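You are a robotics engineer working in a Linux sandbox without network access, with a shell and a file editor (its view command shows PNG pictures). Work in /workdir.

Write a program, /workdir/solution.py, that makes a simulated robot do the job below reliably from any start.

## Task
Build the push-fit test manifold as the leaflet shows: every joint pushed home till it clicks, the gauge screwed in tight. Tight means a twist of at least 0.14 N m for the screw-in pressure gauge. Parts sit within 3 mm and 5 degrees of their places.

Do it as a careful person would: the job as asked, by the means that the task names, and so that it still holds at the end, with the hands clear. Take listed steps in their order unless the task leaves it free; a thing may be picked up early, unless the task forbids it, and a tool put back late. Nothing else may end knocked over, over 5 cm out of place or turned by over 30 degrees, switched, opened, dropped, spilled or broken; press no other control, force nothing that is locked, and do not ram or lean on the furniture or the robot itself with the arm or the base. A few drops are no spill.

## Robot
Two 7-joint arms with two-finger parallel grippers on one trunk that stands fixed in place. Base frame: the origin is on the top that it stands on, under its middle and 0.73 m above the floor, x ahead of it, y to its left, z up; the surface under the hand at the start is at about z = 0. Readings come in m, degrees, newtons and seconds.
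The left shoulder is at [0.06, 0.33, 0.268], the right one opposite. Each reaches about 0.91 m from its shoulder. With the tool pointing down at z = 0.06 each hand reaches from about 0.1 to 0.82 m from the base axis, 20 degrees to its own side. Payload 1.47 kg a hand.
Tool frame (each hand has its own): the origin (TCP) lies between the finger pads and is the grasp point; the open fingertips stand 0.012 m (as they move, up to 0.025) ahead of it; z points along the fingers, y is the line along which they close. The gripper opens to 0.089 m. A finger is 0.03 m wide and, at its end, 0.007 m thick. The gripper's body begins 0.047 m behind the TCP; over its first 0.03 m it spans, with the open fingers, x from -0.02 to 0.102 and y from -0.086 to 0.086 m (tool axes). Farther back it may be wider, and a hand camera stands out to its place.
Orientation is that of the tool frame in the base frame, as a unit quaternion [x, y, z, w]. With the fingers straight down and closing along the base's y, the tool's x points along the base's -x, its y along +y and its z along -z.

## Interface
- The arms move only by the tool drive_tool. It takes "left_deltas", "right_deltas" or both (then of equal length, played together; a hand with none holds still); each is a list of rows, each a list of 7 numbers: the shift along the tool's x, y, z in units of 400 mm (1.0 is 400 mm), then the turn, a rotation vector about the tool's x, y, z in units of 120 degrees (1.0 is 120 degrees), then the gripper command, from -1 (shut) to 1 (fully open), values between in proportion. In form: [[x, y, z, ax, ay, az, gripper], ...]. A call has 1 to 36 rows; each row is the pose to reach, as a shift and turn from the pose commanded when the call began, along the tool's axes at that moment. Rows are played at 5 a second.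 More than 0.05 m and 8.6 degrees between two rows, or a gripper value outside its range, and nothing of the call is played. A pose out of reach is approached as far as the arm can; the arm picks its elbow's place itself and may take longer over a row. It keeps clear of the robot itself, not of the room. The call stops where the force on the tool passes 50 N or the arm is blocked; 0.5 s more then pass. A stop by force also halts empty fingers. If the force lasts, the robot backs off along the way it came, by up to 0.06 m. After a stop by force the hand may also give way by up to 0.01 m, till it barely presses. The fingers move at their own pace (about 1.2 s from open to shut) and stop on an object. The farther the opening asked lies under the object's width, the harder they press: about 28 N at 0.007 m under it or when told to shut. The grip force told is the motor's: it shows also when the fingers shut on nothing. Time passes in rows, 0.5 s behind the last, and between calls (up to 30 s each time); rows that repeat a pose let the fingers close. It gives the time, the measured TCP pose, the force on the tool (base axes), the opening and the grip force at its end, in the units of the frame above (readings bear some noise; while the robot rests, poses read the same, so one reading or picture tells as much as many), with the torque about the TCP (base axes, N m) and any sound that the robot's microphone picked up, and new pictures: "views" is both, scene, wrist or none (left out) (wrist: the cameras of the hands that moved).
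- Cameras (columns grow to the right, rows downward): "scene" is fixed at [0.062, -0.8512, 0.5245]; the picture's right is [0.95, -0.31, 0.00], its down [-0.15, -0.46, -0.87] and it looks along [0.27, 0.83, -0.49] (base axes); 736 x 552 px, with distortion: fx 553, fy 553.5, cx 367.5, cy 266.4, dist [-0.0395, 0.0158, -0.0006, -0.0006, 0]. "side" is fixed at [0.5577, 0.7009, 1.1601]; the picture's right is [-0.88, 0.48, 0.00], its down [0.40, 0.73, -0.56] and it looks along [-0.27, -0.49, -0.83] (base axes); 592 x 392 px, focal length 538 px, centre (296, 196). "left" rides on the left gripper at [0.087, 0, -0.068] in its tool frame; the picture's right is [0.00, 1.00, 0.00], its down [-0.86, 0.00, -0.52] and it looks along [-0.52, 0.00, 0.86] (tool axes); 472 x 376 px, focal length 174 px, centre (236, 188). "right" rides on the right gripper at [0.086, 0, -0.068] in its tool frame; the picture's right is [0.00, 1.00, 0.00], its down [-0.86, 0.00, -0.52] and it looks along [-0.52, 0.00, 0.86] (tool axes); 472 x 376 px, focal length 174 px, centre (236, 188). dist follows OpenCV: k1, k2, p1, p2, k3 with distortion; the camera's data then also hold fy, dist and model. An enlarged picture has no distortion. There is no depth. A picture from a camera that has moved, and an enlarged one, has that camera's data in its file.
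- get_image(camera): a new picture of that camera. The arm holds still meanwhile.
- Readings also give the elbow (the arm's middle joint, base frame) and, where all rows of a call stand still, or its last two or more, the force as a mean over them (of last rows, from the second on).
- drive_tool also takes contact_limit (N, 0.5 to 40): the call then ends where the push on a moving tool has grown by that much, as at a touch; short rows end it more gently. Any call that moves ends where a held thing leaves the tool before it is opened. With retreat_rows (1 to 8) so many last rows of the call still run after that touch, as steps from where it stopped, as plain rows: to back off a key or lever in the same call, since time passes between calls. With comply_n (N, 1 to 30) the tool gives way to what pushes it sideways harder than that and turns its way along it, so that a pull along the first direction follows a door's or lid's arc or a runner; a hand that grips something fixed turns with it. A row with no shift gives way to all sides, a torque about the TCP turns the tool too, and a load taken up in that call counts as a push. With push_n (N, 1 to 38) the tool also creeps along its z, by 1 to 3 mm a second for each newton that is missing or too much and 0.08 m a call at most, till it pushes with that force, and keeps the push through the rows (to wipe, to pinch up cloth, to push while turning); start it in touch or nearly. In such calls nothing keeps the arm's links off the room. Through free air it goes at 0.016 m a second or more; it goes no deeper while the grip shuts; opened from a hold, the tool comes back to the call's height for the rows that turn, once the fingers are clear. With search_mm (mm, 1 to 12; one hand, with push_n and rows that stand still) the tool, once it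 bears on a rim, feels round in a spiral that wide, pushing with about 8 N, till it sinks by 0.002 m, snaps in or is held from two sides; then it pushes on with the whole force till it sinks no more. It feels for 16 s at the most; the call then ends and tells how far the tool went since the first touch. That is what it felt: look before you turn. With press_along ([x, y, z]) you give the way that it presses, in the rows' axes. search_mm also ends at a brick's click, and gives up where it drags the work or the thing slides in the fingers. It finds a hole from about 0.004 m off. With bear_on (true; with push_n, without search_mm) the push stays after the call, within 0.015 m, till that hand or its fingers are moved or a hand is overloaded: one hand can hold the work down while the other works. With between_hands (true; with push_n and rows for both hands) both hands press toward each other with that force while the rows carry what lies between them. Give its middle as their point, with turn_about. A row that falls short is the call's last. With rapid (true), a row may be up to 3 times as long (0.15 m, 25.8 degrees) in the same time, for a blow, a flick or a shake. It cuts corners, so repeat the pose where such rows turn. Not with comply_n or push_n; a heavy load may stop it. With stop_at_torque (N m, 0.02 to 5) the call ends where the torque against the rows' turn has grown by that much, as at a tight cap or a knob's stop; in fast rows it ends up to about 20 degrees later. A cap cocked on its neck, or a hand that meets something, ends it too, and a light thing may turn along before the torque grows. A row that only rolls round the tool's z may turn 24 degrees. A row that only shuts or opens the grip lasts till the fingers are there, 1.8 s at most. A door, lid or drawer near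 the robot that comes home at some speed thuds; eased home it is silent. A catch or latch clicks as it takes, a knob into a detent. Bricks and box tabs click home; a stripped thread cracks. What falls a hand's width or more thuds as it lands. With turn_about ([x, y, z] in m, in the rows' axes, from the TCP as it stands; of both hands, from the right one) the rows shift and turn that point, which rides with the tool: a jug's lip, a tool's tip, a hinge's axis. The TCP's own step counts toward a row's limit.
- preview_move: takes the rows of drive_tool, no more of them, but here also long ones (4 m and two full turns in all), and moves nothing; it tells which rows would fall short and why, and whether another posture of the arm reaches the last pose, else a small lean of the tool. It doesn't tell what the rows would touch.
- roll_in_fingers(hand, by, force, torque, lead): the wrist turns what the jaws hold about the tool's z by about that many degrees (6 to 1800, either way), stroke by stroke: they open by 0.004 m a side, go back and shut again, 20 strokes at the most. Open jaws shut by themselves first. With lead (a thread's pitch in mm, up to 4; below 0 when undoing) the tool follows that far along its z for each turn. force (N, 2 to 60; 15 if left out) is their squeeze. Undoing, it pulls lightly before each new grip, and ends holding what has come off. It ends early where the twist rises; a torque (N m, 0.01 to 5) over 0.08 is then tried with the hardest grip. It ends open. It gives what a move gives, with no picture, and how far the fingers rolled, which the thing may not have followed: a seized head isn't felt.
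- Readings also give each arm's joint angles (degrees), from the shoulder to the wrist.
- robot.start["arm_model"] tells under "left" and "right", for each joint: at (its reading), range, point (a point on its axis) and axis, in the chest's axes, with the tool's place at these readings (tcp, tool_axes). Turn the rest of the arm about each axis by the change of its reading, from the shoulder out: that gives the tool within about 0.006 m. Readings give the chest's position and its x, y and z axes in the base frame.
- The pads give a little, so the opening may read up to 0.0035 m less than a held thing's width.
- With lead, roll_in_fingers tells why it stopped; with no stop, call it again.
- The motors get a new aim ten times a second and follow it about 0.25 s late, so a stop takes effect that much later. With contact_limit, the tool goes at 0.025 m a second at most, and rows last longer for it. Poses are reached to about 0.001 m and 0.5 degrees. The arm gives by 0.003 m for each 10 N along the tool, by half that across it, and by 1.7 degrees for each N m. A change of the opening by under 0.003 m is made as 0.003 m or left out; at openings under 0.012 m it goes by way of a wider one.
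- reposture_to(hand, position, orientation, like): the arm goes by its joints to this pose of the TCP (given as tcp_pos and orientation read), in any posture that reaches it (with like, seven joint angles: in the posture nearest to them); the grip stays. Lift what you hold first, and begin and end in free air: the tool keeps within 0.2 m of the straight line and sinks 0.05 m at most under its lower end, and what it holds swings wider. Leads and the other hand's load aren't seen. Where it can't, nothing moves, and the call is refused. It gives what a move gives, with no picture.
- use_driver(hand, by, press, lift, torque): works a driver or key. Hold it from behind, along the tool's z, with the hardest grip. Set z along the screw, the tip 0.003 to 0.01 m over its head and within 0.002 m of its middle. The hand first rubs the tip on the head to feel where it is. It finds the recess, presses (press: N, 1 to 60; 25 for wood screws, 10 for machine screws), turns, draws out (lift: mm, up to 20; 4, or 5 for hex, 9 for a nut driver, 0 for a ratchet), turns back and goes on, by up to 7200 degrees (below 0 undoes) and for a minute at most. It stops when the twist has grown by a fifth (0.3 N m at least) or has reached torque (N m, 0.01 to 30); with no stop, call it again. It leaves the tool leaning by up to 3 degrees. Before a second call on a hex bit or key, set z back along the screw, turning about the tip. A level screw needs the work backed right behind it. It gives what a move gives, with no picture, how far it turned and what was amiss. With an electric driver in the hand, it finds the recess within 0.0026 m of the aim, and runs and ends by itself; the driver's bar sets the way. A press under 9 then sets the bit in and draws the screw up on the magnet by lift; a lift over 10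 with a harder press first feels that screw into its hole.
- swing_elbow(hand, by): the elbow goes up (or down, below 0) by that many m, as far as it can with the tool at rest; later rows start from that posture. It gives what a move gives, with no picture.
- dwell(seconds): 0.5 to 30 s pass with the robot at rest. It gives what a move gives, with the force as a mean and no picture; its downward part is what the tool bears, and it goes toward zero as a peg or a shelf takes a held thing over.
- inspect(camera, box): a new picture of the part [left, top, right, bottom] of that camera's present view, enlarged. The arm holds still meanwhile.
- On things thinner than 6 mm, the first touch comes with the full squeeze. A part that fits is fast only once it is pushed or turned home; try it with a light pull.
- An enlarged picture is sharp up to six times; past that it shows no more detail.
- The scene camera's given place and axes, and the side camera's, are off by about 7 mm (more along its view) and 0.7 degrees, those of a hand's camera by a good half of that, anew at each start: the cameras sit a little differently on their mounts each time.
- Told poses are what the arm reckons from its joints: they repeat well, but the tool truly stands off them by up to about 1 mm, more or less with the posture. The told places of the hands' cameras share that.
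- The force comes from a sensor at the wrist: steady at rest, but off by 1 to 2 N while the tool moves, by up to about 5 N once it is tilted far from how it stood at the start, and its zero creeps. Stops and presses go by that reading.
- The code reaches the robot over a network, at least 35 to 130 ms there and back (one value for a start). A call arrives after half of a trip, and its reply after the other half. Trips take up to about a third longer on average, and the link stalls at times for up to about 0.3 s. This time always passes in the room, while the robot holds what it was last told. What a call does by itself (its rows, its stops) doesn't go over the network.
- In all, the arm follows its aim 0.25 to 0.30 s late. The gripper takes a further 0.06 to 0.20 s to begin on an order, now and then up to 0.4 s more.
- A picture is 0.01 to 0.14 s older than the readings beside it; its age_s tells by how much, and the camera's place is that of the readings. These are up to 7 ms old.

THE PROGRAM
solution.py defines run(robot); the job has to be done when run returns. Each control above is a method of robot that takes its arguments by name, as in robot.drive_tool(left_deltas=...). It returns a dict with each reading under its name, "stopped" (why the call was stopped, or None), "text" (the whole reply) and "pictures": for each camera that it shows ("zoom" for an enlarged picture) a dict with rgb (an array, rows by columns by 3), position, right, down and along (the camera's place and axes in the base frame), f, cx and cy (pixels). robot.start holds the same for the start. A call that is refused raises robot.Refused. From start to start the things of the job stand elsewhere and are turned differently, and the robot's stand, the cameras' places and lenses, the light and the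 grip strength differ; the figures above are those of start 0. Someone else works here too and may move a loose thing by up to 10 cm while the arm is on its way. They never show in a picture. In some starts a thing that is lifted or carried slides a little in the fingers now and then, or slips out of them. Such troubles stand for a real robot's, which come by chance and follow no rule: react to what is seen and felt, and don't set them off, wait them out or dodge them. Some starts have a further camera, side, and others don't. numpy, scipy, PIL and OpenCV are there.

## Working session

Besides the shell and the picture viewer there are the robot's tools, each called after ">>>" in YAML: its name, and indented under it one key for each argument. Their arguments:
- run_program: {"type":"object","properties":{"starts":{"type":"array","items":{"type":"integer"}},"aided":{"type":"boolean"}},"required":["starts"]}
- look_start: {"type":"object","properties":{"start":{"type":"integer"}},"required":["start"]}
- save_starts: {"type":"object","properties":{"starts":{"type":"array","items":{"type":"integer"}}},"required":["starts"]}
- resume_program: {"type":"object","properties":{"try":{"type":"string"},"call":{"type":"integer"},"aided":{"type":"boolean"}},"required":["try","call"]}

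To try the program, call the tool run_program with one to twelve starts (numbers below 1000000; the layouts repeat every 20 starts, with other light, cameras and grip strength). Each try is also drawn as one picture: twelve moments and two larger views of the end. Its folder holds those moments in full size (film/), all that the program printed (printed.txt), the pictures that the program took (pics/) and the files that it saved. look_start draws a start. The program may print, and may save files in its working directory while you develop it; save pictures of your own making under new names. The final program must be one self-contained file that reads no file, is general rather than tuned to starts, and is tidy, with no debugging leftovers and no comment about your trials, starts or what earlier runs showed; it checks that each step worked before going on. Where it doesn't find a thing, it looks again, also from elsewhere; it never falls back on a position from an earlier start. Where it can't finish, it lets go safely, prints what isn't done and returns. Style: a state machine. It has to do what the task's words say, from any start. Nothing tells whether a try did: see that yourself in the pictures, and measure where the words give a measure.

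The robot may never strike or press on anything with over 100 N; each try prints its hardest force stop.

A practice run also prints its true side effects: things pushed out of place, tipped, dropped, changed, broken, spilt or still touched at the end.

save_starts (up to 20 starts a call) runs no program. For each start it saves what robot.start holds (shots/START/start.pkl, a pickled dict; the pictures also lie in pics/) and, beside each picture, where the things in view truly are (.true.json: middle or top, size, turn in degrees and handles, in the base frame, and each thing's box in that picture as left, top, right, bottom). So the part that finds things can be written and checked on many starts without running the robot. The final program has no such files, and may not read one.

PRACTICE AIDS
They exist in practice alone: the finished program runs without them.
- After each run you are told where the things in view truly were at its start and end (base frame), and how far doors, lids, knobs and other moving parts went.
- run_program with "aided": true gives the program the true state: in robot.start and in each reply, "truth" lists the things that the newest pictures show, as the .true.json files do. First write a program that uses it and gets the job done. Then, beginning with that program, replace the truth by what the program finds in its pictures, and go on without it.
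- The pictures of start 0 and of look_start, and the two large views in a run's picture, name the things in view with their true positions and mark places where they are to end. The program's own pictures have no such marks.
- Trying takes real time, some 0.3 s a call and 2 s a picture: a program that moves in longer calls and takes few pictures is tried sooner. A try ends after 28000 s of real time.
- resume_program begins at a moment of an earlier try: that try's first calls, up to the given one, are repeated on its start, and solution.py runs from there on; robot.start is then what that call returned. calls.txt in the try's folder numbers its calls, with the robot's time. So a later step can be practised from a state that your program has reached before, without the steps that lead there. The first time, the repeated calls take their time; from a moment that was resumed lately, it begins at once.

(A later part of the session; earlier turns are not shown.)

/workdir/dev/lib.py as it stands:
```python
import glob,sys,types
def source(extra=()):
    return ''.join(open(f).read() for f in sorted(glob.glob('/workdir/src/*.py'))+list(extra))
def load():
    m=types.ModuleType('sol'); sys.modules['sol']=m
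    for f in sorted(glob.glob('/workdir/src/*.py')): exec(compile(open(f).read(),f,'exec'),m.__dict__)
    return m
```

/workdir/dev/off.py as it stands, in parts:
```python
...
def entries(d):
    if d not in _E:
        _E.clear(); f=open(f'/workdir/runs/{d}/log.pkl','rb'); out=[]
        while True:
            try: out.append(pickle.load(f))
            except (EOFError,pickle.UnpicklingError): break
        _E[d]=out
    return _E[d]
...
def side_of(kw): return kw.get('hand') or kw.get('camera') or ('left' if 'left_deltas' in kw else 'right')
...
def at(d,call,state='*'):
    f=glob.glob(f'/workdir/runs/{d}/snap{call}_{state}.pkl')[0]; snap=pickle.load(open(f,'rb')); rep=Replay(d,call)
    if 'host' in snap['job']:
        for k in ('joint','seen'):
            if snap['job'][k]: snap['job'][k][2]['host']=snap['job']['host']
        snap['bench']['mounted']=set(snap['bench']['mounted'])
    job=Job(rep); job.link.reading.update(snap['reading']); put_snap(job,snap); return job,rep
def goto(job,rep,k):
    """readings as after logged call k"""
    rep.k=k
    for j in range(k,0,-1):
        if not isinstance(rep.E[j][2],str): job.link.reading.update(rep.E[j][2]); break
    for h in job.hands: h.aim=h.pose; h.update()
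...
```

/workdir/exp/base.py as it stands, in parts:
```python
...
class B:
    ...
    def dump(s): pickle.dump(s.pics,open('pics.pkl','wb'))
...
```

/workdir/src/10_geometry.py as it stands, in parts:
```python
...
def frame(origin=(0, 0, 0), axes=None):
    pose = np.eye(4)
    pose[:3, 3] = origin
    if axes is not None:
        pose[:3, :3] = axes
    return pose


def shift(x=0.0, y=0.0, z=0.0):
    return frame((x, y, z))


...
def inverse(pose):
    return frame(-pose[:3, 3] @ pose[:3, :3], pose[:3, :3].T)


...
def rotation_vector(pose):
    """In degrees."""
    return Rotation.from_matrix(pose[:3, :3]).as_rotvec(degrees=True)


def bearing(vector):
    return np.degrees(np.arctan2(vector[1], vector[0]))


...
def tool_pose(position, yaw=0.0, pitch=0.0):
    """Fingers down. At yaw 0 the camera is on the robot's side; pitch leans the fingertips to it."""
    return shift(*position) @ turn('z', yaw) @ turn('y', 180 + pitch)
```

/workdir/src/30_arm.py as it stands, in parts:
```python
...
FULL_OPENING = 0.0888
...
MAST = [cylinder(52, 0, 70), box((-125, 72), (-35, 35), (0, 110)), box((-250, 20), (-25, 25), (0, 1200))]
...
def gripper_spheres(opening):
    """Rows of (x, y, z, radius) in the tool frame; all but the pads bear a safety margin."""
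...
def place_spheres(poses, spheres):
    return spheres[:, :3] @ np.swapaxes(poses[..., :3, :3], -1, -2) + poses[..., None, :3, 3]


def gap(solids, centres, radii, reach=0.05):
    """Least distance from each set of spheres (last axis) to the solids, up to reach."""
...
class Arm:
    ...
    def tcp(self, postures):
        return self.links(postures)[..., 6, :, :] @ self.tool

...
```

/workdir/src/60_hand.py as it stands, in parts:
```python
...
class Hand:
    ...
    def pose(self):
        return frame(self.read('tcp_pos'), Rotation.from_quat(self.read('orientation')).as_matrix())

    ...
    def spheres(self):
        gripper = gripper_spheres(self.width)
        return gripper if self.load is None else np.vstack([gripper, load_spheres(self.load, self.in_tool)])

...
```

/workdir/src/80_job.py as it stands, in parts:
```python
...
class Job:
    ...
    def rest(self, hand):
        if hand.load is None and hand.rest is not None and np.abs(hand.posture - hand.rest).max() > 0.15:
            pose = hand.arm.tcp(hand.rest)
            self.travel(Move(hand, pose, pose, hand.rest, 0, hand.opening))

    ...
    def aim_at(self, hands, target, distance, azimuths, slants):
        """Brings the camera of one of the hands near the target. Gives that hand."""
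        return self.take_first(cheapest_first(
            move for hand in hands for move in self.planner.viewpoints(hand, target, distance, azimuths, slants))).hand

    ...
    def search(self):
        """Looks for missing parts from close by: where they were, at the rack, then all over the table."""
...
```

```bash
cd /workdir; cat dev/lg.sh; cat dev/off.py; cat dev/hooks.py; cat dev/x_drop.py; cat dev/fm.py
```

```text
#!/bin/bash
# usage: lg.sh rundir from [to]
sed -n "/$2/,/${3:-ZZZZ}/p" runs/$1/log.txt | sed 's/  */ /g; s/\[ /[/g; s/ \]/]/g' | cut -c1-${W:-230}
import sys,pickle,glob,re,time; sys.path.insert(0,'/workdir/dev')
import lib,viz
S=lib.load(); S.pickle=pickle; S.SNAP=None; exec(compile(open('/workdir/dev/x_run.py').read(),'x_run','exec'),S.__dict__)
globals().update({k:v for k,v in S.__dict__.items() if k[:2]!='__'})
np.set_printoptions(precision=4,suppress=True,linewidth=200)
_E={}
def entries(d):
    if d not in _E:
        _E.clear(); f=open(f'/workdir/runs/{d}/log.pkl','rb'); out=[]
        while True:
            try: out.append(pickle.load(f))
            except (EOFError,pickle.UnpicklingError): break
        _E[d]=out
    return _E[d]
class Done(BaseException): pass
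def side_of(kw): return kw.get('hand') or kw.get('camera') or ('left' if 'left_deltas' in kw else 'right')
class Replay:
    class Refused(Exception): pass
    def __init__(s,d,k): s.E=entries(d); s.start=dict(s.E[0][2]); s.k=k
    def __getattr__(s,name):
        def call(**kw):
            for j in range(s.k+1,min(len(s.E),s.k+4)):
                n,k,r=s.E[j]
                if n==name and side_of(k)==side_of(kw):
                    s.k=j
                    if isinstance(r,str): raise s.Refused(r)
                    return r
            raise Done()
        return call
def snaps(d,state='*'):
    return sorted((int(re.search(r'snap(\d+)_',f)[1]),f) for f in glob.glob(f'/workdir/runs/{d}/snap*_{state}.pkl'))
_job={}
def at(d,call,state='*'):
    f=glob.glob(f'/workdir/runs/{d}/snap{call}_{state}.pkl')[0]; snap=pickle.load(open(f,'rb')); rep=Replay(d,call)
    if 'host' in snap['job']:
        for k in ('joint','seen'):
            if snap['job'][k]: snap['job'][k][2]['host']=snap['job']['host']
        snap['bench']['mounted']=set(snap['bench']['mounted'])
    job=Job(rep); job.link.reading.update(snap['reading']); put_snap(job,snap); return job,rep
def goto(job,rep,k):
    """readings as after logged call k"""
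    rep.k=k
    for j in range(k,0,-1):
        if not isinstance(rep.E[j][2],str): job.link.reading.update(rep.E[j][2]); break
    for h in job.hands: h.aim=h.pose; h.update()
def show(ims,n=3): viz.save('/workdir/view/a.png',ims,n)
def ov(view,bodies,others=(),text=None,scale=1): return viz.overlay(S,view,bodies,others,scale,text)

import pickle,time,traceback
np.set_printoptions(precision=4,suppress=True,linewidth=220)
class Recorder:
    def __init__(s,robot):
        s.robot=robot; s.Refused=robot.Refused; s.start=robot.start; s.f=open('log.pkl','wb'); pickle.dump(('start',{},dict(robot.start)),s.f); s.t=robot.start['clock']; s.n=0
        s.txt=open('log.txt','w')
    def note(s,*a): print(*a,file=s.txt); s.txt.flush()
    def __getattr__(s,name):
        def call(**kw):
            s.n+=1
            try: r=getattr(s.robot,name)(**kw)
            except s.Refused as e:
                pickle.dump((name,kw,str(e)),s.f); s.note(name,'REFUSED',e); raise
            pickle.dump((name,kw,dict(r)),s.f); s.f.flush()
            h=kw.get('hand') or kw.get('camera') or ('left' if 'left_deltas' in kw else 'right')
            extra=[l[:260] for l in r['text'].split('\n') if not l.startswith(('left_','right_','left j','right j','chest','clock'))]
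            opts={k:v for k,v in kw.items() if k not in('left_deltas','right_deltas','hand','camera','position','orientation','like')}
            if name in('inspect','get_image') : pass
            else: s.note(s.n,name[:5],h[0],len(kw.get(h+'_deltas',())),opts or '','t',r['clock'],np.round(np.array(r[h+'_tcp_pos'])*1000,1),'F',np.array(r[h+'_contact_force']),'T',np.array(r[h+'_wrist_torque']),'w',r[h+'_width'],r[h+'_finger_force'],np.round(r[h+'_joint angles']).astype(int) if name[:3]=='rep' else '',r['stopped'] or '',extra or '')
            return r
        return call

_grip=Job.grip; _dropped={}
def _grip_drop(job):
    nxt=_grip(job); name=job.part.name; rnd=np.random.default_rng(int(abs(job.link.robot.start['left_tcp_pos'][0])*1e5)+len(_dropped)*7+len(job.bench.mounted))
    if name not in _dropped:
        _dropped[name]=1
        if rnd.random()<0.45:
            h=job.hand; job.link.robot.note('   DROP',name); h.move(shift(*rnd.uniform(-.012,.012,2))@h.aim); h.set_opening(h.span+.008); h.set_opening(0); h.confirm_hold()
    return nxt
Job.grip=_grip_drop
import sys,glob,cv2,numpy as np; sys.path.insert(0,'/workdir/dev'); import viz
fs=[]
for a in sys.argv[2:]:
    d,r=a.split(':'); al=sorted(glob.glob(f'/workdir/runs/{d}/fit*.jpg'))
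    for x in r.split(','):
        if x[0]=='-': fs+=al[int(x):]
        else:
            lo,hi=(x.split('-')+[x])[:2]; fs+=[f for f in al if int(lo)<=int(f[-8:-5])<=int(hi)]
viz.save('/workdir/view/a.png',[cv2.imread(f)[:,:,::-1] for f in fs],int(sys.argv[1]))
```

```bash
cd /workdir; for s in 80 83 86 91 92 95; do echo "== $s"; cat runs/026_start$s/printed.txt | uniq -c | head -40 | cut -c1-160; done
```

```text
== 80
      1 grip: the stop end slipped out
      1 grip: the red pipe slipped out
      1 grip: the blue pipe slipped out
      4 approach: no way to take the blue pipe
      1 Not done: blue pipe, green pipe, gauge fitting, gauge, relief valve, shut-off valve, yellow pipe, stop end
      1 clock 516.4 cpu 179
== 83
     13 grip: the left hand was stopped short: out of reach
      1 grip: the relief valve slipped out
      1 grip: the shut-off valve slipped out
      1 grip: the green pipe slipped out
      1 grip: the left hand was stopped short: out of reach
      1 approach: no way to take the gauge fitting
      1 grip: the left hand was stopped short: out of reach
      2 approach: no way to take the gauge fitting
      1 grip: the left hand was stopped short: out of reach
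      1 approach: no way to take the gauge fitting
      1 Not done: gauge fitting, gauge, relief valve, shut-off valve, yellow pipe, stop end
      1 clock 812.3 cpu 244
== 86
      3 grip: the fingers met something on their way down to the yellow pipe
      1 grip: the yellow pipe slipped out
      2 search: the yellow pipe was not found
      1 grip: the stop end slipped out
      3 search: the stop end was not found
      1 grip: the green pipe slipped out
      1 grip: the gauge fitting slipped out
      1 grip: the gauge slipped out
      1 grip: the shut-off valve slipped out
      3 search: the yellow pipe was not found
      1 Not done: yellow pipe, stop end
      1 clock 6650.6 cpu 1213
== 91
      1 seat: the gauge does not go in
      1 grip: the yellow pipe slipped out
      1 The manifold is built.
      1 clock 1005.2 cpu 237
== 92
      1 grip: the gauge slipped out
      1 grip: the shut-off valve slipped out
      3 grip: the fingers met something on their way down to the yellow pipe
      1 approach: no way to take the yellow pipe
      2 grip: the fingers met something on their way down to the yellow pipe
      1 approach: no way to take the yellow pipe
      2 grip: the fingers met something on their way down to the yellow pipe
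     13 grip: the red pipe has moved
      1 Not done: red pipe, blue pipe, green pipe, gauge fitting, gauge, relief valve, shut-off valve, yellow pipe, stop end
      1 clock 645.7 cpu 247
== 95
      1 grip: the gauge fitting slipped out
      1 grip: the relief valve slipped out
      1 grip: the yellow pipe slipped out
      1 The manifold is built.
      1 clock 1062.9 cpu 228
```

```bash
cd /workdir; grep -n -m3 -B12 -A6 'out of reach' runs/026_start83/log.txt | sed 's/  */ /g' | cut -c1-420 | head -50
```

```text
53- resemblance -0.16 approach
54-66 drive l 1 t 146.3 [ 201.6 -287. 123.5] F [1.1 0.3 0.1] T [-0.04 0.13 0.02] w 0.0379 0.1 
55-67 repos l 0 t 148.2 [ 470.4 -230.5 335.9] F [-0.9 -0.3 0.7] T [ 0.04 -0.09 0.02] w 0.0379 0.0 [ 49 32 14 63 -25 69 27] 
56-68 repos l 0 t 150.0 [ 183.2 -263. 122.5] F [ 0.2 -1. -0.3] T [ 0.1 0.05 -0.08] w 0.0379 0.1 [ 15 45 62 114 -22 26 -16] 
57-69 drive l 1 t 150.8 [ 183.5 -263.3 122.8] F [ 0.5 -0.6 0. ] T [ 0.07 0.06 -0.07] w 0.0379 0.1 
58- fit 4 gauge fitting support 0.78 moved [0.1 0.3 0.2] [ 3. 12. 0.2] at [ 163.7 -256.5 13.4] lean 90.5
59- resemblance 0.31 approach
60- fit 5 gauge fitting support 0.78 moved [1. 0.3 0.2] [ 1.2 3.1 -2.4] at [ 163.8 -256.6 13.6] lean 90.6
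61- resemblance 0.31 approach
62- fit 6 gauge fitting support 0.57 moved [ 0.3 -0.4 0.7] [ 1.1 16.7 2.1] at [ 155.5 -297.2 13.9] lean 91.5
63- resemblance 0.19 approach
64-== grip gauge fitting call 70 pitch 120 [21. 0. 35.] cost 5.03 left
65:71 drive l 5 t 153.0 [ 169.8 -280.8 89.2] F [ 0.5 -0.8 -0.1] T [ 0.07 0.07 -0.08] w 0.0379 0.0 ["left hand out of reach, approached as far as the arm can: row 3 (row 3: the arm would meet the robot's body; short by 0.009 m and 0.0 degrees)"]
66:!! setback the left hand was stopped short: out of reach
67-== recover gauge fitting call 71
68-72 drive r 1 t 153.8 [ 220.6 -520. 429.3] F [-0.2 0. 0.7] T [-0.01 -0.04 0. ] w 0.0888 0.1 
69-73 drive l 2 t 155.0 [ 183.3 -263.2 123. ] F [ 0.6 -0.7 -0.1] T [ 0.06 0.08 -0.07] w 0.0379 0.2 
70-== search gauge fitting call 73
71-== approach gauge fitting call 73
72-74 repos l 0 t 156.6 [ 182.4 -262.3 122.9] F [ 0.4 -0.7 -0.1] T [ 0.06 0.06 -0.07] w 0.0379 0.0 [ 16 44 62 114 -21 26 -16] 
73-75 drive l 1 t 157.4 [ 182.4 -262.3 122.8] F [ 0.5 -0.8 0. ] T [ 0.08 0.07 -0.09] w 0.0379 0.2 
74- fit 7 gauge fitting support 0.78 moved [ 0. 0.1 -0.1] [ -3.9 -16.5 -0.5] at [ 163.7 -256.4 13.7] lean 90.2
75- resemblance 0.36 approach
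76- fit 8 gauge fitting support 0.78 moved [1.5 0.1 0.2] [ 1.2 3.5 -2.3] at [ 163.7 -256.3 13.6] lean 90.5
77- resemblance 0.31 approach
78- fit 9 gauge fitting support 0.54 moved [ 0.5 0.6 -0.2] [ -2.5 -15.5 3.2] at [ 155.4 -296.6 13.2] lean 89.4
79- resemblance 0.24 approach
80-== grip gauge fitting call 76 pitch 120 [21. 0. 33.] cost 4.53 left
81:77 drive l 5 t 159.6 [ 169.8 -279.3 88.2] F [ 0.1 -0.6 -0.3] T [ 0.05 0.04 -0.05] w 0.0379 0.0 ["left hand out of reach, approached as far as the arm can: row 3 (row 3: the arm would meet the robot's body; short by 0.007 m and 0.0 degrees)"]
82-!! setback the left hand was stopped short: out of reach
83-== recover gauge fitting call 77
84-78 drive l 3 t 160.8 [ 182.2 -261.5 123. ] F [ 0.3 -0.6 -0.4] T [ 0.04 0.05 -0.06] w 0.0379 0.2 
85-== search gauge fitting call 78
86-== approach gauge fitting call 78
87-79 repos l 0 t 162.6 [ 182.7 -261.8 123.1] F [ 0.2 -0.8 -0.3] T [ 0.07 0.04 -0.08] w 0.0379 0.1 [ 15 44 62 114 -21 26 -17] 
```

```bash
cd /workdir; cat dev/x_run.py
```

```text
def _rgb(view):
    t=view.tone; g=t[...,2]-(t[...,0]+t[...,1])/3
    return np.clip(np.exp(np.dstack([g+t[...,0],g,g+t[...,1]]))-8,0,255).astype(np.uint8)
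def run(robot):
    import os,sys
    rec=Recorder(robot); snap=SNAP and pickle.loads(zlib.decompress(base64.b64decode(SNAP)))
    if snap:
        rec.n=snap['n']; rec.start=dict(snap['reading']); rec.start.update({k:v for k,v in robot.start.items() if k!='pictures'}); rec.start['pictures']={s:dict(f=f,cx=c[0],cy=c[1],rgb=np.zeros((376,472,3))) for s,(f,c) in snap['cams'].items()}
    job=Job(rec); G=globals(); fit0=fit; cnt=[0]; os.makedirs('fits',exist_ok=True); state=['']
    def fit1(pairs,unknowns,others,widths):
        before=[b.pose for _,b in pairs]; r=fit0(pairs,unknowns,others,widths)
        if state[0] in('survey','calibrate') or (pairs[0][1].front==2 and len(unknowns)==1 and isinstance(unknowns[0],GripUnknown)): return r
        return draw(pairs,others,r,before)
    def draw(pairs,others,r,before):
        cnt[0]+=1; ims={}
        for (v,b),s,p0 in zip(pairs,r,before):
            if v.tone.shape[0]>400: continue
            im=ims.setdefault(id(v),_rgb(v)); o=Outline(v,b,list(others),.001)
            if len(o.points):
                for p,u in zip(o.pixels,o.pull(.00035)[1]): im[int(round(p[1])),int(round(p[0]))]=(0,255,0) if u>.5 else (255,0,255)
            if b.front==2 and job.hand.in_tool is not None: rec.note('   in_tool',np.round(job.hand.in_tool[:3,3]*1000,1),np.round(job.hand.in_tool[:3,2],3))
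            rec.note('   fit',cnt[0],b.name,'support %.2f'%s,'moved',np.round((b.pose-p0)[:3,3]*1000,1),np.round(rotation_vector(b.pose@inverse(p0)),1),'at',np.round(b.pose[:3,3]*1000,1),'lean %.1f'%lean(b.pose))
        if state[0] in('align','carry','check','exp','grip','approach') and False:
            pickle.dump(([(v.tone.astype(np.float16),v.told,v.lens.correction,v.lens.table,v.focal,v.centre,[(x.name,[(p.corners.astype(np.float32),p.colour) for p in x.pieces],x.pose,x.front) for x in v.scenery],b.name,b.pose,b.front,b.sunk) for v,b in pairs]),open(f'fit{cnt[0]:03d}.pkl','wb'))
        for k,im in enumerate(ims.values()):
            cv2.putText(im,f'{cnt[0]} {state[0]} '+' '.join('%.2f'%s for s in r),(3,12),0,.45,(255,255,0),1); cv2.imwrite(f'fit{cnt[0]:03d}{"abcdefgh"[k]}.jpg',im[:,:,::-1],[1,95])
        return r
    G['fit']=fit1
    fl0=Hand.find_load
    def fl(h,views,others):
        p0=h.load.pose; r=fl0(h,views,others); prs=[(v,h.load) for v in views]
        os_=[Outline(v,h.load,list(others),.001) for v in views]
        draw(prs,others,[float(o.pull(.00035)[1].sum()/max(len(o.points),20)) for o in os_],[p0]*len(views)); return r
    Hand.find_load=fl
    def wrap(name):
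        f=getattr(job,name)
        def g():
            state[0]=name; t=time.process_time(); mv=job.hand and job.hand.entered
            rec.note('==',name,job.part and job.part.name,'call',rec.n,*(('pitch',mv.grasp.pitch,np.round(mv.grasp.pose[:3,3]*1000),'cost %.2f'%mv.cost,mv.hand.side) if name=='grip' else ()))
            pickle.dump(take_snap(job,name,rec.n),open(f'snap{rec.n}_{name}.pkl','wb'))
            try: return f()
            except Setback as e: rec.note('!! setback',e); raise
        g.__name__=name; setattr(job,name,g)
    for name in 'survey calibrate search approach grip set_down take_out carry align seat push release press twist screw check recover give_up finish next_step'.split():
        if hasattr(job,name): wrap(name)
    pin0=Bench.pin_down
    def pin(b,p,views,place):
        st=state[0]; state[0]='survey'; r=pin0(b,p,views,place); state[0]=st
        rec.note('   pin_down',p.name,np.round(place*1000),r,*((np.round(p.middle()*1000,1),np.round(p.pose[:3,2],2)) if r else ()))
        return r
    Bench.pin_down=pin
    res0=Bench.resemblance
    def res(b,p,v):
        r=res0(b,p,v)
        if state[0]!='survey': rec.note('   resemblance %.2f'%r,state[0])
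        return r
    Bench.resemblance=res
    play0=Hand.play
    def play(h,poses,**o):
        r=play0(h,poses,**o)
        if h.load is not None and state[0] in('align','seat','push','exp') and job.seen:
            rec.note('      end-mouth',np.round((h.load.pose[:3,3]-job.seen.mouth)*1000,1),'aimed',np.round(((poses[-1]@h.in_tool)[:3,3]-job.seen.mouth)*1000,1),'lean %.1f'%lean(h.load.pose))
        return r
    Hand.play=play
    if snap:
        put_snap(job,snap); job.survey=getattr(job,snap['state'])
        if 'experiment' in G: state[0]='exp'; job.survey=lambda: experiment(job,rec)
    try: job.run()
    finally:
        pickle.dump(dict(poses={x.name:x.pose for x in job.bench.known()},extent=job.bench.extent,lens=[(h.lens.correction,h.lens.white,h.lens.table) for h in job.hands]),open('poses.pkl','wb'))
        print('clock',job.link.reading['clock'],'cpu',round(time.process_time()))

import zlib,base64
def _enc(job,v):
    if isinstance(v,Hand): return ('@hand',v.side)
    if isinstance(v,Body): return ('@body',v.name)
    if isinstance(v,(Joint,Grasp,Move)): return ('@obj',type(v).__name__,{k:_enc(job,x) for k,x in v.__dict__.items()})
    return v
def _dec(job,v):
    if isinstance(v,tuple) and len(v) and isinstance(v[0],str):
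        if v[0]=='@hand': return job.hands[v[1]=='left']
        if v[0]=='@body': return (job.bench.parts|job.bench.fixtures)[v[1]]
        if v[0]=='@obj': return globals()[v[1]](**{k:_dec(job,x) for k,x in v[2].items()})
    return v
def take_snap(job,state,n):
    b=job.bench
    return dict(state=state,n=n,reading={k:v for k,v in job.link.reading.items() if k!='pictures'},cams={h.side:(h.focal,h.centre) for h in job.hands},clicks=job.link.clicks,
      job={k:_enc(job,v) for k,v in job.__dict__.items() if k not in('link','bench','hands','planner','overviews','view') and not callable(v)},
      bench={k:v for k,v in b.__dict__.items() if k not in('parts','fixtures')},bodies={k:(x.pose,x.sunk,x.front) for k,x in (b.parts|b.fixtures).items()},
      hands=[({k:_enc(job,v) for k,v in h.__dict__.items() if k not in('link','other','arm','lens')},dict(h.lens.__dict__)) for h in job.hands])
def put_snap(job,s):
    b=job.bench; b.__dict__.update(s['bench']); job.link.clicks=s['clicks']
    for k,(p,su,fr) in s['bodies'].items(): x=(b.parts|b.fixtures)[k]; x.pose,x.sunk,x.front=p,su,fr
    job.__dict__.update({k:_dec(job,v) for k,v in s['job'].items()})
    for h,(d,l) in zip(job.hands,s['hands']): h.__dict__.update({k:_dec(job,v) for k,v in d.items()}); h.lens.__dict__.update(l)
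```

```bash
cd /workdir; head -52 runs/026_start83/log.txt | sed 's/  */ /g' | cut -c1-200 | tail -34; python dev/fm.py 3 026_start83:1-6
```

```text
31 repos l 0 t 53.2 [199.2 3.7 234.3] F [-0.2 0.1 -0.1] T [-0.02 -0.03 0. ] w 0.0888 0.0 [ 64 -22 2 138 1 65 -14] 
32 drive l 1 t 54.0 [199.3 3.8 234.3] F [-0.1 0.2 0.1] T [-0.02 -0.03 0. ] w 0.0888 0.0 
34 repos l 0 t 56.9 [199.8 4.9 233.7] F [-0.2 0.2 0.2] T [-0.01 -0.03 0. ] w 0.0888 0.0 [ 65 -23 2 138 1 64 76] 
35 drive l 1 t 57.7 [199.9 4.8 233.7] F [-0.4 0.2 0.1] T [-0.01 -0.06 0. ] w 0.0888 0.0 
== search None call 36
37 repos l 0 t 78.8 [254.2 203.8 241.4] F [0.1 1. 0.4] T [-0.14 -0.01 0.02] w 0.0888 0.0 [ 50 -33 0 144 -16 89 -37] 
38 drive l 1 t 79.6 [254.2 203.4 241.4] F [0.1 1.1 0.6] T [-0.17 -0.02 0.01] w 0.0888 0.0 
46 repos l 0 t 87.6 [220.1 520. 430.3] F [ 0.5 0.2 -0.2] T [-0.01 0.08 0. ] w 0.0888 0.1 [-42 -30 0 109 -7 112 150] 
47 drive l 1 t 88.4 [220.2 520.1 430.3] F [ 0.5 0.2 -0.1] T [-0.02 0.08 0.01] w 0.0888 0.0 
48 repos r 0 t 90.6 [ 504.9 -102.5 413.1] F [ 0. -0.4 0.3] T [ 0.04 -0.01 -0.01] w 0.0888 0.1 [ 18 12 3 72 11 101 107] 
49 repos r 0 t 93.2 [249.4 330.1 196.5] F [-0.2 -0.4 1.1] T [ 0.03 -0.07 -0.02] w 0.0888 0.0 [68 50 0 51 20 80 85] 
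50 drive r 1 t 94.8 [248.1 331.5 196. ] F [ 0.4 -0.2 1.3] T [0. 0. 0.] w 0.0888 0.1 
 pin_down green pipe [213. 345. 50.] True [212.9 337. 54. ] [ 0. -0. 1.]
52 repos r 0 t 104.4 [486.8 -34. 489.4] F [ 1. -0.1 0. ] T [0.01 0.14 0.04] w 0.0888 0.0 [ 23 9 6 66 13 97 125] 
53 repos r 0 t 107.3 [ 220.6 -520. 429.3] F [-0.2 -0.1 0.5] T [ 0. -0.05 -0.01] w 0.0888 0.0 [-43 -30 0 110 -7 112 150] 
54 drive r 1 t 108.2 [ 220.6 -520. 429.3] F [-0.3 -0.1 0.6] T [ 0.01 -0.05 -0.01] w 0.0888 0.1 
55 repos l 0 t 111.7 [329.6 349.9 215.7] F [ 0.6 0.1 -0.2] T [-0.02 0.09 -0.01] w 0.0888 0.0 [ -8 -23 0 140 4 82 12] 
56 drive l 1 t 112.5 [329.7 350. 215.9] F [ 0.7 0.1 -0.3] T [-0.01 0.11 -0.01] w 0.0888 0.0 
 pin_down red pipe [295. 337. 70.] True [294.4 335.6 70.7] [0. 0. 1.]
58 repos l 0 t 121.5 [329.6 287.5 188.1] F [0.4 0.2 0. ] T [-0.03 0.05 -0.01] w 0.0888 0.1 [ 3 -21 0 143 7 76 18] 
59 drive l 1 t 122.3 [329.7 287.9 188.3] F [0.5 0.3 0.2] T [-0.03 0.06 -0.01] w 0.0888 0.0 
 pin_down blue pipe [294. 276. 43.] True [293.7 275.2 42.2] [0.01 0. 1. ]
== next_step None call 60
== search gauge fitting call 60
== approach gauge fitting call 60
61 drive l 1 t 137.2 [329.7 287.9 188.3] F [0.5 0.1 0.1] T [-0.01 0.06 -0.02] w 0.0607 0.0 
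62 repos l 0 t 139.9 [ 314.5 -110.6 400.6] F [ 0.1 -0.5 0.3] T [ 0.08 0. -0.02] w 0.0607 0.0 [43 3 12 87 12 85 49] 
63 repos l 0 t 141.7 [ 202.5 -285.7 122.4] F [ 0.5 0.6 -0.1] T [-0.08 0.07 0.05] w 0.0607 0.2 [67 53 0 56 25 87 50] 
64 drive l 1 t 143.3 [ 201.4 -287. 123.5] F [0.9 0.3 0.3] T [-0.04 0.1 0.03] w 0.0607 0.0 
 fit 1 gauge fitting support 0.56 moved [ 1.2 -2.7 -0.6] [ 4.9 14.4 0.3] at [ 155. -300. 13.2] lean 89.6
 resemblance -0.17 approach
 fit 2 gauge fitting support 0.75 moved [ 1.6 0.3 -0. ] [ 1.8 8.6 -2.1] at [ 164.5 -257. 13.4] lean 90.1
 resemblance -0.06 approach
 fit 3 gauge fitting support 0.56 moved [ 0.8 -2.2 -0.2] [1.4 2.5 0.2] at [ 154.8 -299.8 13. ] lean 89.0
```

View /workdir/view/a.png

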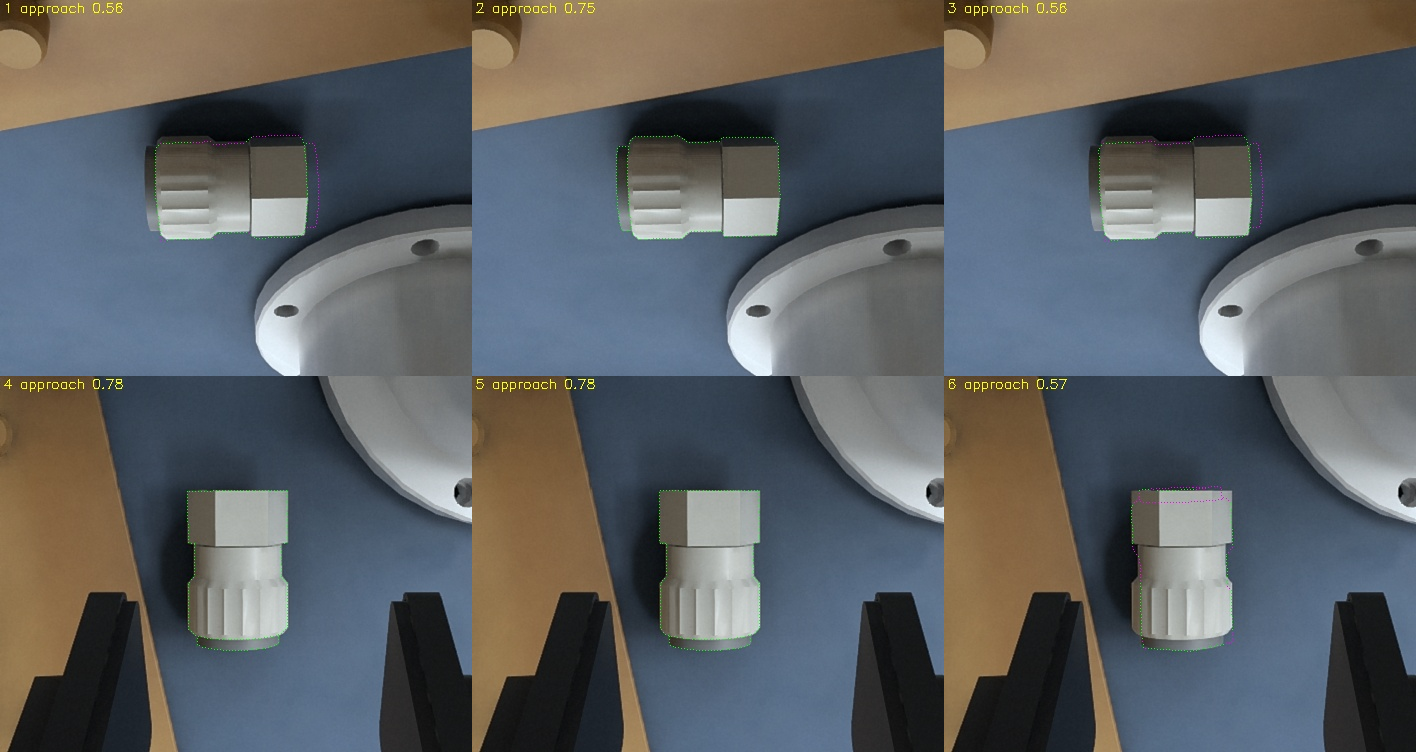

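```bash
cd /workdir/dev; cat > t41.py <<'E'
from off import *
d='026_start83'
E=entries(d)
job,rep=at(d,70,'grip')
for k,(n,kw,r) in enumerate(E):
    if not isinstance(r,str) and 'text' in r and 'out of reach' in r['text']:
        goto(job,rep,k); h=job.hands[side_of(kw)=='left']
        p=h.posture; sp=gripper_spheres(h.width); c=place_spheres(h.arm.tcp(p),sp)
        col=h.other.arm.column
        g=np.array([gap(col,c[i][None],sp[i,3],0.2) for i in range(len(sp))]); i=g.argmin()
        cs,rs=h.arm.spheres(p); g2=np.array([gap(col,cs[j][None],rs[j],.3) for j in range(len(rs))])
        g3=np.array([gap(MAST,cs[j][None],rs[j],.3) for j in range(len(rs))])
        oc,orr=h.other.arm.spheres(h.other.posture)
        dd=np.linalg.norm(cs[:,None]-oc[None],axis=-1)-rs[:,None]-orr[None]
        dh=np.linalg.norm(c[:,None]-oc[None],axis=-1)-sp[:,3:]-orr[None]
        print(k,h.side,np.round(h.pose[:3,3]*1000),np.round(np.degrees(p)),'hand-col %.3f'%g[i],np.round(sp[i]*1000),np.round(c[i]*1000),'arm-col %.3f %d'%(g2.min(),g2.argmin()),'arm-mast %.3f %d'%(g3.min(),g3.argmin()),'arm-arm %.3f'%dd.min(),np.unravel_index(dd.argmin(),dd.shape),'hand-arm %.3f'%dh.min(), re.search(r'\(row.*',r['text'])[0][:90])
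E
python t41.py
```

```text
71 left [ 170. -281.   89.] [ 22.  48.  56. 111. -24.  22. -15.] hand-col 0.034 [12. 22. 21.  4.] [ 143. -295.   83.] arm-col 0.119 12 arm-mast 0.148 11 arm-arm 0.053 (np.int64(12), np.int64(0)) hand-arm 0.027 (row 3: the arm would meet the robot's body; short by 0.009 m and 0.0 degrees)
77 left [ 170. -279.   88.] [ 22.  48.  56. 111. -24.  22. -15.] hand-col 0.033 [12. 22. 21.  4.] [ 141. -294.   82.] arm-col 0.119 12 arm-mast 0.147 11 arm-arm 0.053 (np.int64(12), np.int64(0)) hand-arm 0.028 (row 3: the arm would meet the robot's body; short by 0.007 m and 0.0 degrees)
82 left [ 170. -279.   88.] [ 23.  48.  56. 111. -23.  22. -16.] hand-col 0.033 [12. 22. 21.  4.] [ 141. -293.   82.] arm-col 0.119 12 arm-mast 0.146 11 arm-arm 0.053 (np.int64(12), np.int64(0)) hand-arm 0.028 (row 3: the arm would meet the robot's body; short by 0.007 m and 0.0 degrees)
87 left [ 170. -279.   88.] [ 23.  48.  56. 111. -23.  22. -16.] hand-col 0.035 [12. 22. 21.  4.] [ 143. -294.   82.] arm-col 0.120 12 arm-mast 0.148 11 arm-arm 0.054 (np.int64(12), np.int64(0)) hand-arm 0.029 (row 3: the arm would meet the robot's body; short by 0.007 m and 0.0 degrees)
92 left [ 169. -280.   88.] [ 23.  48.  56. 111. -23.  22. -16.] hand-col 0.033 [12. 22. 21.  4.] [ 141. -294.   81.] arm-col 0.120 12 arm-mast 0.146 11 arm-arm 0.054 (np.int64(12), np.int64(0)) hand-arm 0.029 (row 3: the arm would meet the robot's body; short by 0.007 m and 0.0 degrees)
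97 left [ 170. -280.   89.] [ 23.  48.  56. 111. -22.  22. -16.] hand-col 0.034 [12. 22. 21.  4.] [ 142. -295.   83.] arm-col 0.120 12 arm-mast 0.147 11 arm-arm 0.054 (np.int64(12), np.int64(0)) hand-arm 0.029 (row 3: the arm would meet the robot's body; short by 0.007 m and 0.0 degrees)
102 left [ 170. -280.   88.] [ 22.  48.  56. 111. -23.  22. -16.] hand-col 0.034 [12. 22. 21.  4.] [ 142. -294.   82.] arm-col 0.120 12 arm-mast 0.147 11 arm-arm 0.054 (np.int64(12), np.int64(0)) hand-arm 0.029 (row 3: the arm would meet the robot's body; short by 0.007 m and 0.0 degrees)
107 left [ 170. -280.   88.] [ 23.  48.  56. 111. -23.  22. -16.] hand-col 0.033 [12. 22. 21.  4.] [ 141. -294.   81.] arm-col 0.120 12 arm-mast 0.147 11 arm-arm 0.054 (np.int64(12), np.int64(0)) hand-arm 0.029 (row 3: the arm would meet the robot's body; short by 0.007 m and 0.0 degrees)
112 left [ 169. -279.   88.] [ 23.  48.  56. 112. -22.  22. -16.] hand-col 0.034 [12. 22. 21.  4.] [ 142. -293.   81.] arm-col 0.121 12 arm-mast 0.146 11 arm-arm 0.054 (np.int64(12), np.int64(0)) hand-arm 0.029 (row 3: the arm would meet the robot's body; short by 0.007 m and 0.0 degrees)
117 left [ 170. -280.   88.] [ 22.  48.  56. 111. -24.  22. -16.] hand-col 0.034 [12. 22. 21.  4.] [ 142. -294.   81.] arm-col 0.120 12 arm-mast 0.147 11 arm-arm 0.054 (np.int64(12), np.int64(0)) hand-arm 0.029 (row 3: the arm would meet the robot's body; short by 0.007 m and 0.0 degrees)
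122 left [ 170. -279.   88.] [ 22.  48.  56. 111. -23.  22. -16.] hand-col 0.034 [12. 22. 21.  4.] [ 142. -294.   82.] arm-col 0.120 12 arm-mast 0.147 11 arm-arm 0.054 (np.int64(12), np.int64(0)) hand-arm 0.029 (row 3: the arm would meet the robot's body; short by 0.007 m and 0.0 degrees)
127 left [ 170. -280.   87.] [ 23.  48.  56. 111. -23.  22. -16.] hand-col 0.034 [12. 22. 21.  4.] [ 142. -294.   81.] arm-col 0.120 12 arm-mast 0.147 11 arm-arm 0.054 (np.int64(12), np.int64(0)) hand-arm 0.029 (row 3: the arm would meet the robot's body; short by 0.007 m and 0.0 degrees)
132 left [ 170. -280.   88.] [ 23.  48.  56. 111. -22.  22. -16.] hand-col 0.034 [12. 22. 21.  4.] [ 142. -294.   82.] arm-col 0.120 12 arm-mast 0.147 11 arm-arm 0.054 (np.int64(12), np.int64(0)) hand-arm 0.029 (row 3: the arm would meet the robot's body; short by 0.007 m and 0.0 degrees)
398 left [ 169. -274.   83.] [  74.   28.    1.  114.   91.   29. -102.] hand-col 0.032 [12. 26. 20.  4.] [ 138. -290.   84.] arm-col 0.112 11 arm-mast 0.060 6 arm-arm 0.047 (np.int64(11), np.int64(1)) hand-arm 0.030 (row 3: the arm would meet the robot's body; short by 0.006 m and 0.0 degrees)
419 left [ 169. -277.   80.] [  72.   28.    3.  114.   90.   28. -102.] hand-col 0.033 [12. 22. 21.  4.] [ 141. -294.   80.] arm-col 0.109 11 arm-mast 0.063 6 arm-arm 0.043 (np.int64(11), np.int64(1)) hand-arm 0.029 (row 4: the arm would meet the robot's body; short by 0.019 m and 0.0 degrees)
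452 left [ 169. -276.   80.] [  74.   28.    2.  114.   91.   28. -102.] hand-col 0.033 [12. 22. 21.  4.] [ 141. -293.   80.] arm-col 0.109 11 arm-mast 0.059 6 arm-arm 0.043 (np.int64(11), np.int64(1)) hand-arm 0.029 (row 4: the arm would meet the robot's body; short by 0.019 m and 0.0 degrees)
```

```bash
cd /workdir; ls runs/026_start83/film runs/026_start83 | head -40; grep -l "out of reach\|REFUSED" runs/*/log.txt; grep -h "REFUSED" runs/02*/log.txt | cut -c1-200 | sort | uniq -c
```

```text
runs/026_start83:
calls.txt
film
film.png
fit001a.jpg
fit002a.jpg
fit003a.jpg
fit004a.jpg
fit005a.jpg
fit006a.jpg
fit007a.jpg
fit008a.jpg
fit009a.jpg
fit010a.jpg
fit011a.jpg
fit012a.jpg
fit013a.jpg
fit014a.jpg
fit015a.jpg
fit016a.jpg
fit017a.jpg
fit018a.jpg
fit019a.jpg
fit020a.jpg
fit021a.jpg
fit022a.jpg
fit023a.jpg
fit024a.jpg
fit025a.jpg
fit026a.jpg
fit027a.jpg
fit028a.jpg
fit029a.jpg
fit030a.jpg
fit031a.jpg
fit032a.jpg
fit033a.jpg
fit034a.jpg
fit035a.jpg
fit036a.jpg
runs/012_start46/log.txt
runs/012_start47/log.txt
runs/014_start60/log.txt
runs/014_start62/log.txt
runs/015_start68/log.txt
runs/015_start75/log.txt
runs/015_start76/log.txt
runs/017_start62/log.txt
runs/021_start62/log.txt
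runs/023_start64/log.txt
runs/023_start67/log.txt
runs/024_start64/log.txt
runs/025_start69/log.txt
runs/025_start72/log.txt
runs/026_start83/log.txt
runs/026_start86/log.txt
     75 reposture_to REFUSED it found no way there; nothing moved
```

```bash
cd /workdir; grep -l "previ" runs/*/calls.txt | head; cat dev/build.py; cat dev/x_turn.py | head -30; grep -h "out of reach" runs/01*/log.txt runs/02[0-5]*/log.txt runs/026_start86/log.txt | sed 's/  */ /g' | cut -c1-330 | awk 'NR%3==1' | head -20
```

```text
runs/008_start0/calls.txt
runs/021_start62/calls.txt
runs/022_start62/calls.txt
import sys,glob,zlib,base64; sys.path.insert(0,'/workdir/dev')
import lib
# build.py [dbg] [rundir:snapname] [extra files]
a=sys.argv[1:]; extra=[]; tail=''
if a and a[0]=='dbg':
    extra=['/workdir/dev/hooks.py','/workdir/dev/x_run.py']; a=a[1:]; snap=None
    if a and ':' in a[0]:
        d,c=a[0].split(':'); f=sorted(glob.glob(f'/workdir/runs/{d}/snap{c}*.pkl'))[0]; print(f); snap=base64.b64encode(zlib.compress(open(f,'rb').read())).decode(); a=a[1:]
    tail=f'\nSNAP={snap!r}\n'
open('/workdir/solution.py','w').write(lib.source(extra+a)+tail)

def experiment(job,rec):
    h=job.hand; clicks=job.link.clicks
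    base=h.read('contact_force')*0+[0.5,0.1,0.8]
    aside=np.zeros(2)
    h.move(job.held_at(-0.016, aside), stride=0.002, contact_limit=20)
    for depth in np.arange(0.021,0.042,0.002):
        aside=aside+0.15*MM*(h.read('contact_force')-base)[:2]
        h.move(job.held_at(-depth,aside),stride=.002)
        if job.link.clicks>clicks or h.read('contact_force')[2]>34: break
    h.move(h.pose,stride=.005)
    c=shift(*job.part.pose[:3,3])
    for k in range(5):
        poses=[c@turn('z',-a)@inverse(c)@h.aim for a in np.arange(1,4,1.0)]
        h.play(poses+poses[-1:]*2)
        r=(h.pose-c)[:3,3]
        tq=(h.read('wrist_torque')+np.cross(r,h.read('contact_force')))[2]
        rec.note('heading',bearing(job.part.pose[:3,0]),'torque',tq)
        if abs(tq)>.7: break
    h.set_opening(0.04)
    h.move(h.aim@shift(z=-.05))
213 drive r 4 t 364.6 [251.4 -6.4 189.2] F [-0.6 -0.1 -0.1] T [-0.01 -0.02 0.05] w 0.0384 0.0 ['right hand out of reach, approached as far as the arm can: row 4 (row 4: the arm would meet the other arm; short by 0.013 m and 0.0 degrees)']
```

```bash
cd /workdir; cat > dev/x_self.py <<'E'

def experiment(job,rec):
    rnd=np.random.default_rng(0); out=[]
    def probe(h,centre,n,azs):
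        for k in range(n):
            az=rnd.uniform(*azs); z=rnd.uniform(0.0,0.12); op=rnd.choice([0.02,0.04,0.088])
            rot=frame(axes=h.aim[:3,:3]); base=bearing(-h.aim[:2,0]) 
            R=tool_pose((0,0,0),base+rnd.uniform(-100,100),rnd.uniform(-45,45))
            d=np.array([np.cos(np.radians(az)),np.sin(np.radians(az)),0])
            poses=[shift(*(np.r_[centre,z]+r*d))@R for r in np.arange(0.25,0.075,-0.005)]
            back=inverse(h.aim)
            rows=[[*((back@p)[:3,3]/0.4).tolist(),*(rotation_vector(back@p)/120).tolist(),float(2*op/FULL_OPENING-1)] for p in poses]
            try: r=rec.robot.preview_move(**{h.side+'_deltas':rows})
            except rec.Refused as e: r={'text':'REFUSED '+str(e)}
            out.append((h.side,centre,h.posture,h.other.posture,h.width,op,poses,r['text']))
            if k<3: print(r['text'][:1500], [x for x in r if x not in('text',)])
        pickle.dump(out,open('probe.pkl','wb'))
    right,left=job.hands
    probe(left,(0.06,-0.33),90,(-10,75))
    left.entered=None
    job.rest(left)
    job.aim_at([right],np.array([0.25,-0.3,0]),0.3,np.arange(0,360,30),(19,2))
    probe(right,(0.06,-0.33),90,(-60,75))
    probe(right,(0.0,0.0),50,(-70,20))
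E
python dev/build.py dbg 026_start83:70_grip dev/x_self.py
```

```text
/workdir/runs/026_start83/snap70_grip.pkl
```

>>> resume_program:
  try: "026_start83"
  call: 70

```text
start 83: the program ran to its end; ended at 183 s after 235 calls; force stops 0; side effects: none; picture: runs/027_start83/film.png
truly, at the start (base frame, m): red-taped copper pipe middle [0.295, 0.335, 0.07], turned -90.0 degrees; blue-taped copper pipe middle [0.295, 0.275, 0.043], turned -90.0 degrees; green-taped copper pipe middle [0.215, 0.335, 0.055], turned -90.0 degrees; push-fit gauge fitting middle [0.159, -0.277, 0.013], turned 168.0 degrees; screw-in pressure gauge middle [0.348, -0.11, 0.022], turned 70.0 degrees; push-fit relief valve middle [0.139, -0.065, 0.012], turned 152.0 degrees; push-fit shut-off valve middle [0.207, -0.378, 0.016], turned -113.0 degrees; yellow-taped copper pipe middle [0.209, 0.415, 0.008], turned -63.0 degrees; push-fit stop end middle [0.277, -0.108, 0.016], turned 164.0 degrees; leaflet middle [0.524, 0.0, 0.133], turned -90.0 degrees
truly, at the end (base frame, m): red-taped copper pipe middle [0.295, 0.335, 0.07], turned -90.0 degrees; blue-taped copper pipe middle [0.295, 0.275, 0.043], turned -90.0 degrees; green-taped copper pipe middle [0.215, 0.335, 0.055], turned -90.0 degrees; push-fit gauge fitting middle [0.159, -0.277, 0.013], turned 168.0 degrees; screw-in pressure gauge middle [0.348, -0.11, 0.022], turned 70.0 degrees; push-fit relief valve middle [0.139, -0.065, 0.012], turned 152.0 degrees; push-fit shut-off valve middle [0.207, -0.378, 0.016], turned -113.0 degrees; yellow-taped copper pipe middle [0.209, 0.415, 0.008], turned -63.0 degrees; push-fit stop end middle [0.277, -0.108, 0.016], turned 164.0 degrees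; leaflet middle [0.524, 0.0, 0.133], turned -90.0 degrees
left hand would fall short: row 29, 30, 31, 32, 33, 34, 35 (row 29: the arm would meet the robot's body; short by 0.004 m and 0.0 degrees; no clear posture reaches the last pose from here) ['stopped', 'left hand would fall short', 'pictures']
left hand would fall short: row 18, 19, 20, 21, 22, 23, 24, 25, 26, 27, 28, 29, 30, 31, 32, 33, 34, 35 (row 18: the arm would meet the other arm; short by 0.008 m and 0.0 degrees; no clear posture reaches the last pose from here) ['stopped', 'left hand would fall short', 'pictures']
left hand would fall short: row 26, 27, 28, 29, 30, 31, 32, 33, 34, 35 (row 26: the arm would meet the other arm; short by 0.006 m and 0.0 degrees; no clear posture reaches the last pose from here) ['stopped', 'left hand would fall short', 'pictures']
right hand would fall short: row 1, 2, 3, 4, 5, 6, 7, 8, 9, 10, 11, 12, 13, 14, 15, 16, 17, 18, 19, 20, 21, 22, 23, 24, 25, 26, 27, 28, 29, 30, 31, 32, 33, 34, 35 (row 1: the arm would meet the robot's body; short by 0.016 m and 5.0 degrees; no clear posture reaches the last pose from here) ['stopped', 'right hand would fall short', 'pictures']
right hand would fall short: row 20, 21, 22, 23, 24, 25, 26, 27, 28, 29, 30, 31, 32, 33, 34, 35 (row 20: joint 2, 4 at its end (1 is at the shoulder); short by 0.006 m and 0.0 degrees; no clear posture reaches the last pose from here) ['stopped', 'right hand would fall short', 'pictures']
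right hand would fall short: row 22, 23, 24, 25, 26, 27, 28, 29, 30, 31, 32, 33, 34, 35 (row 22: the arm would meet the robot's body; short by 0.006 m and 0.0 degrees; no clear posture reaches the last pose from here) ['stopped', 'right hand would fall short', 'pictures']
right hand would fall short: row 1, 2, 3, 4, 5, 6, 7, 8, 9, 10, 11, 12, 13, 14, 15, 16, 17, 18, 19, 20, 21, 22, 23, 24, 25, 26, 27, 28, 29, 30, 31, 32, 33, 34, 35 (row 1: the arm would meet the robot's body; short by 0.061 m and 39.0 degrees; no clear posture reaches the last pose from here; it does with the tool turned by [15.0, -2.0, 3.0] degrees about the base axes) ['stopped', 'right hand would fall short', 'pictures']
every row is in reach ['stopped', 'every row is in reach', 'pictures']
every row is in reach ['stopped', 'every row is in reach', 'pictures']
clock 170.4 cpu 4
```

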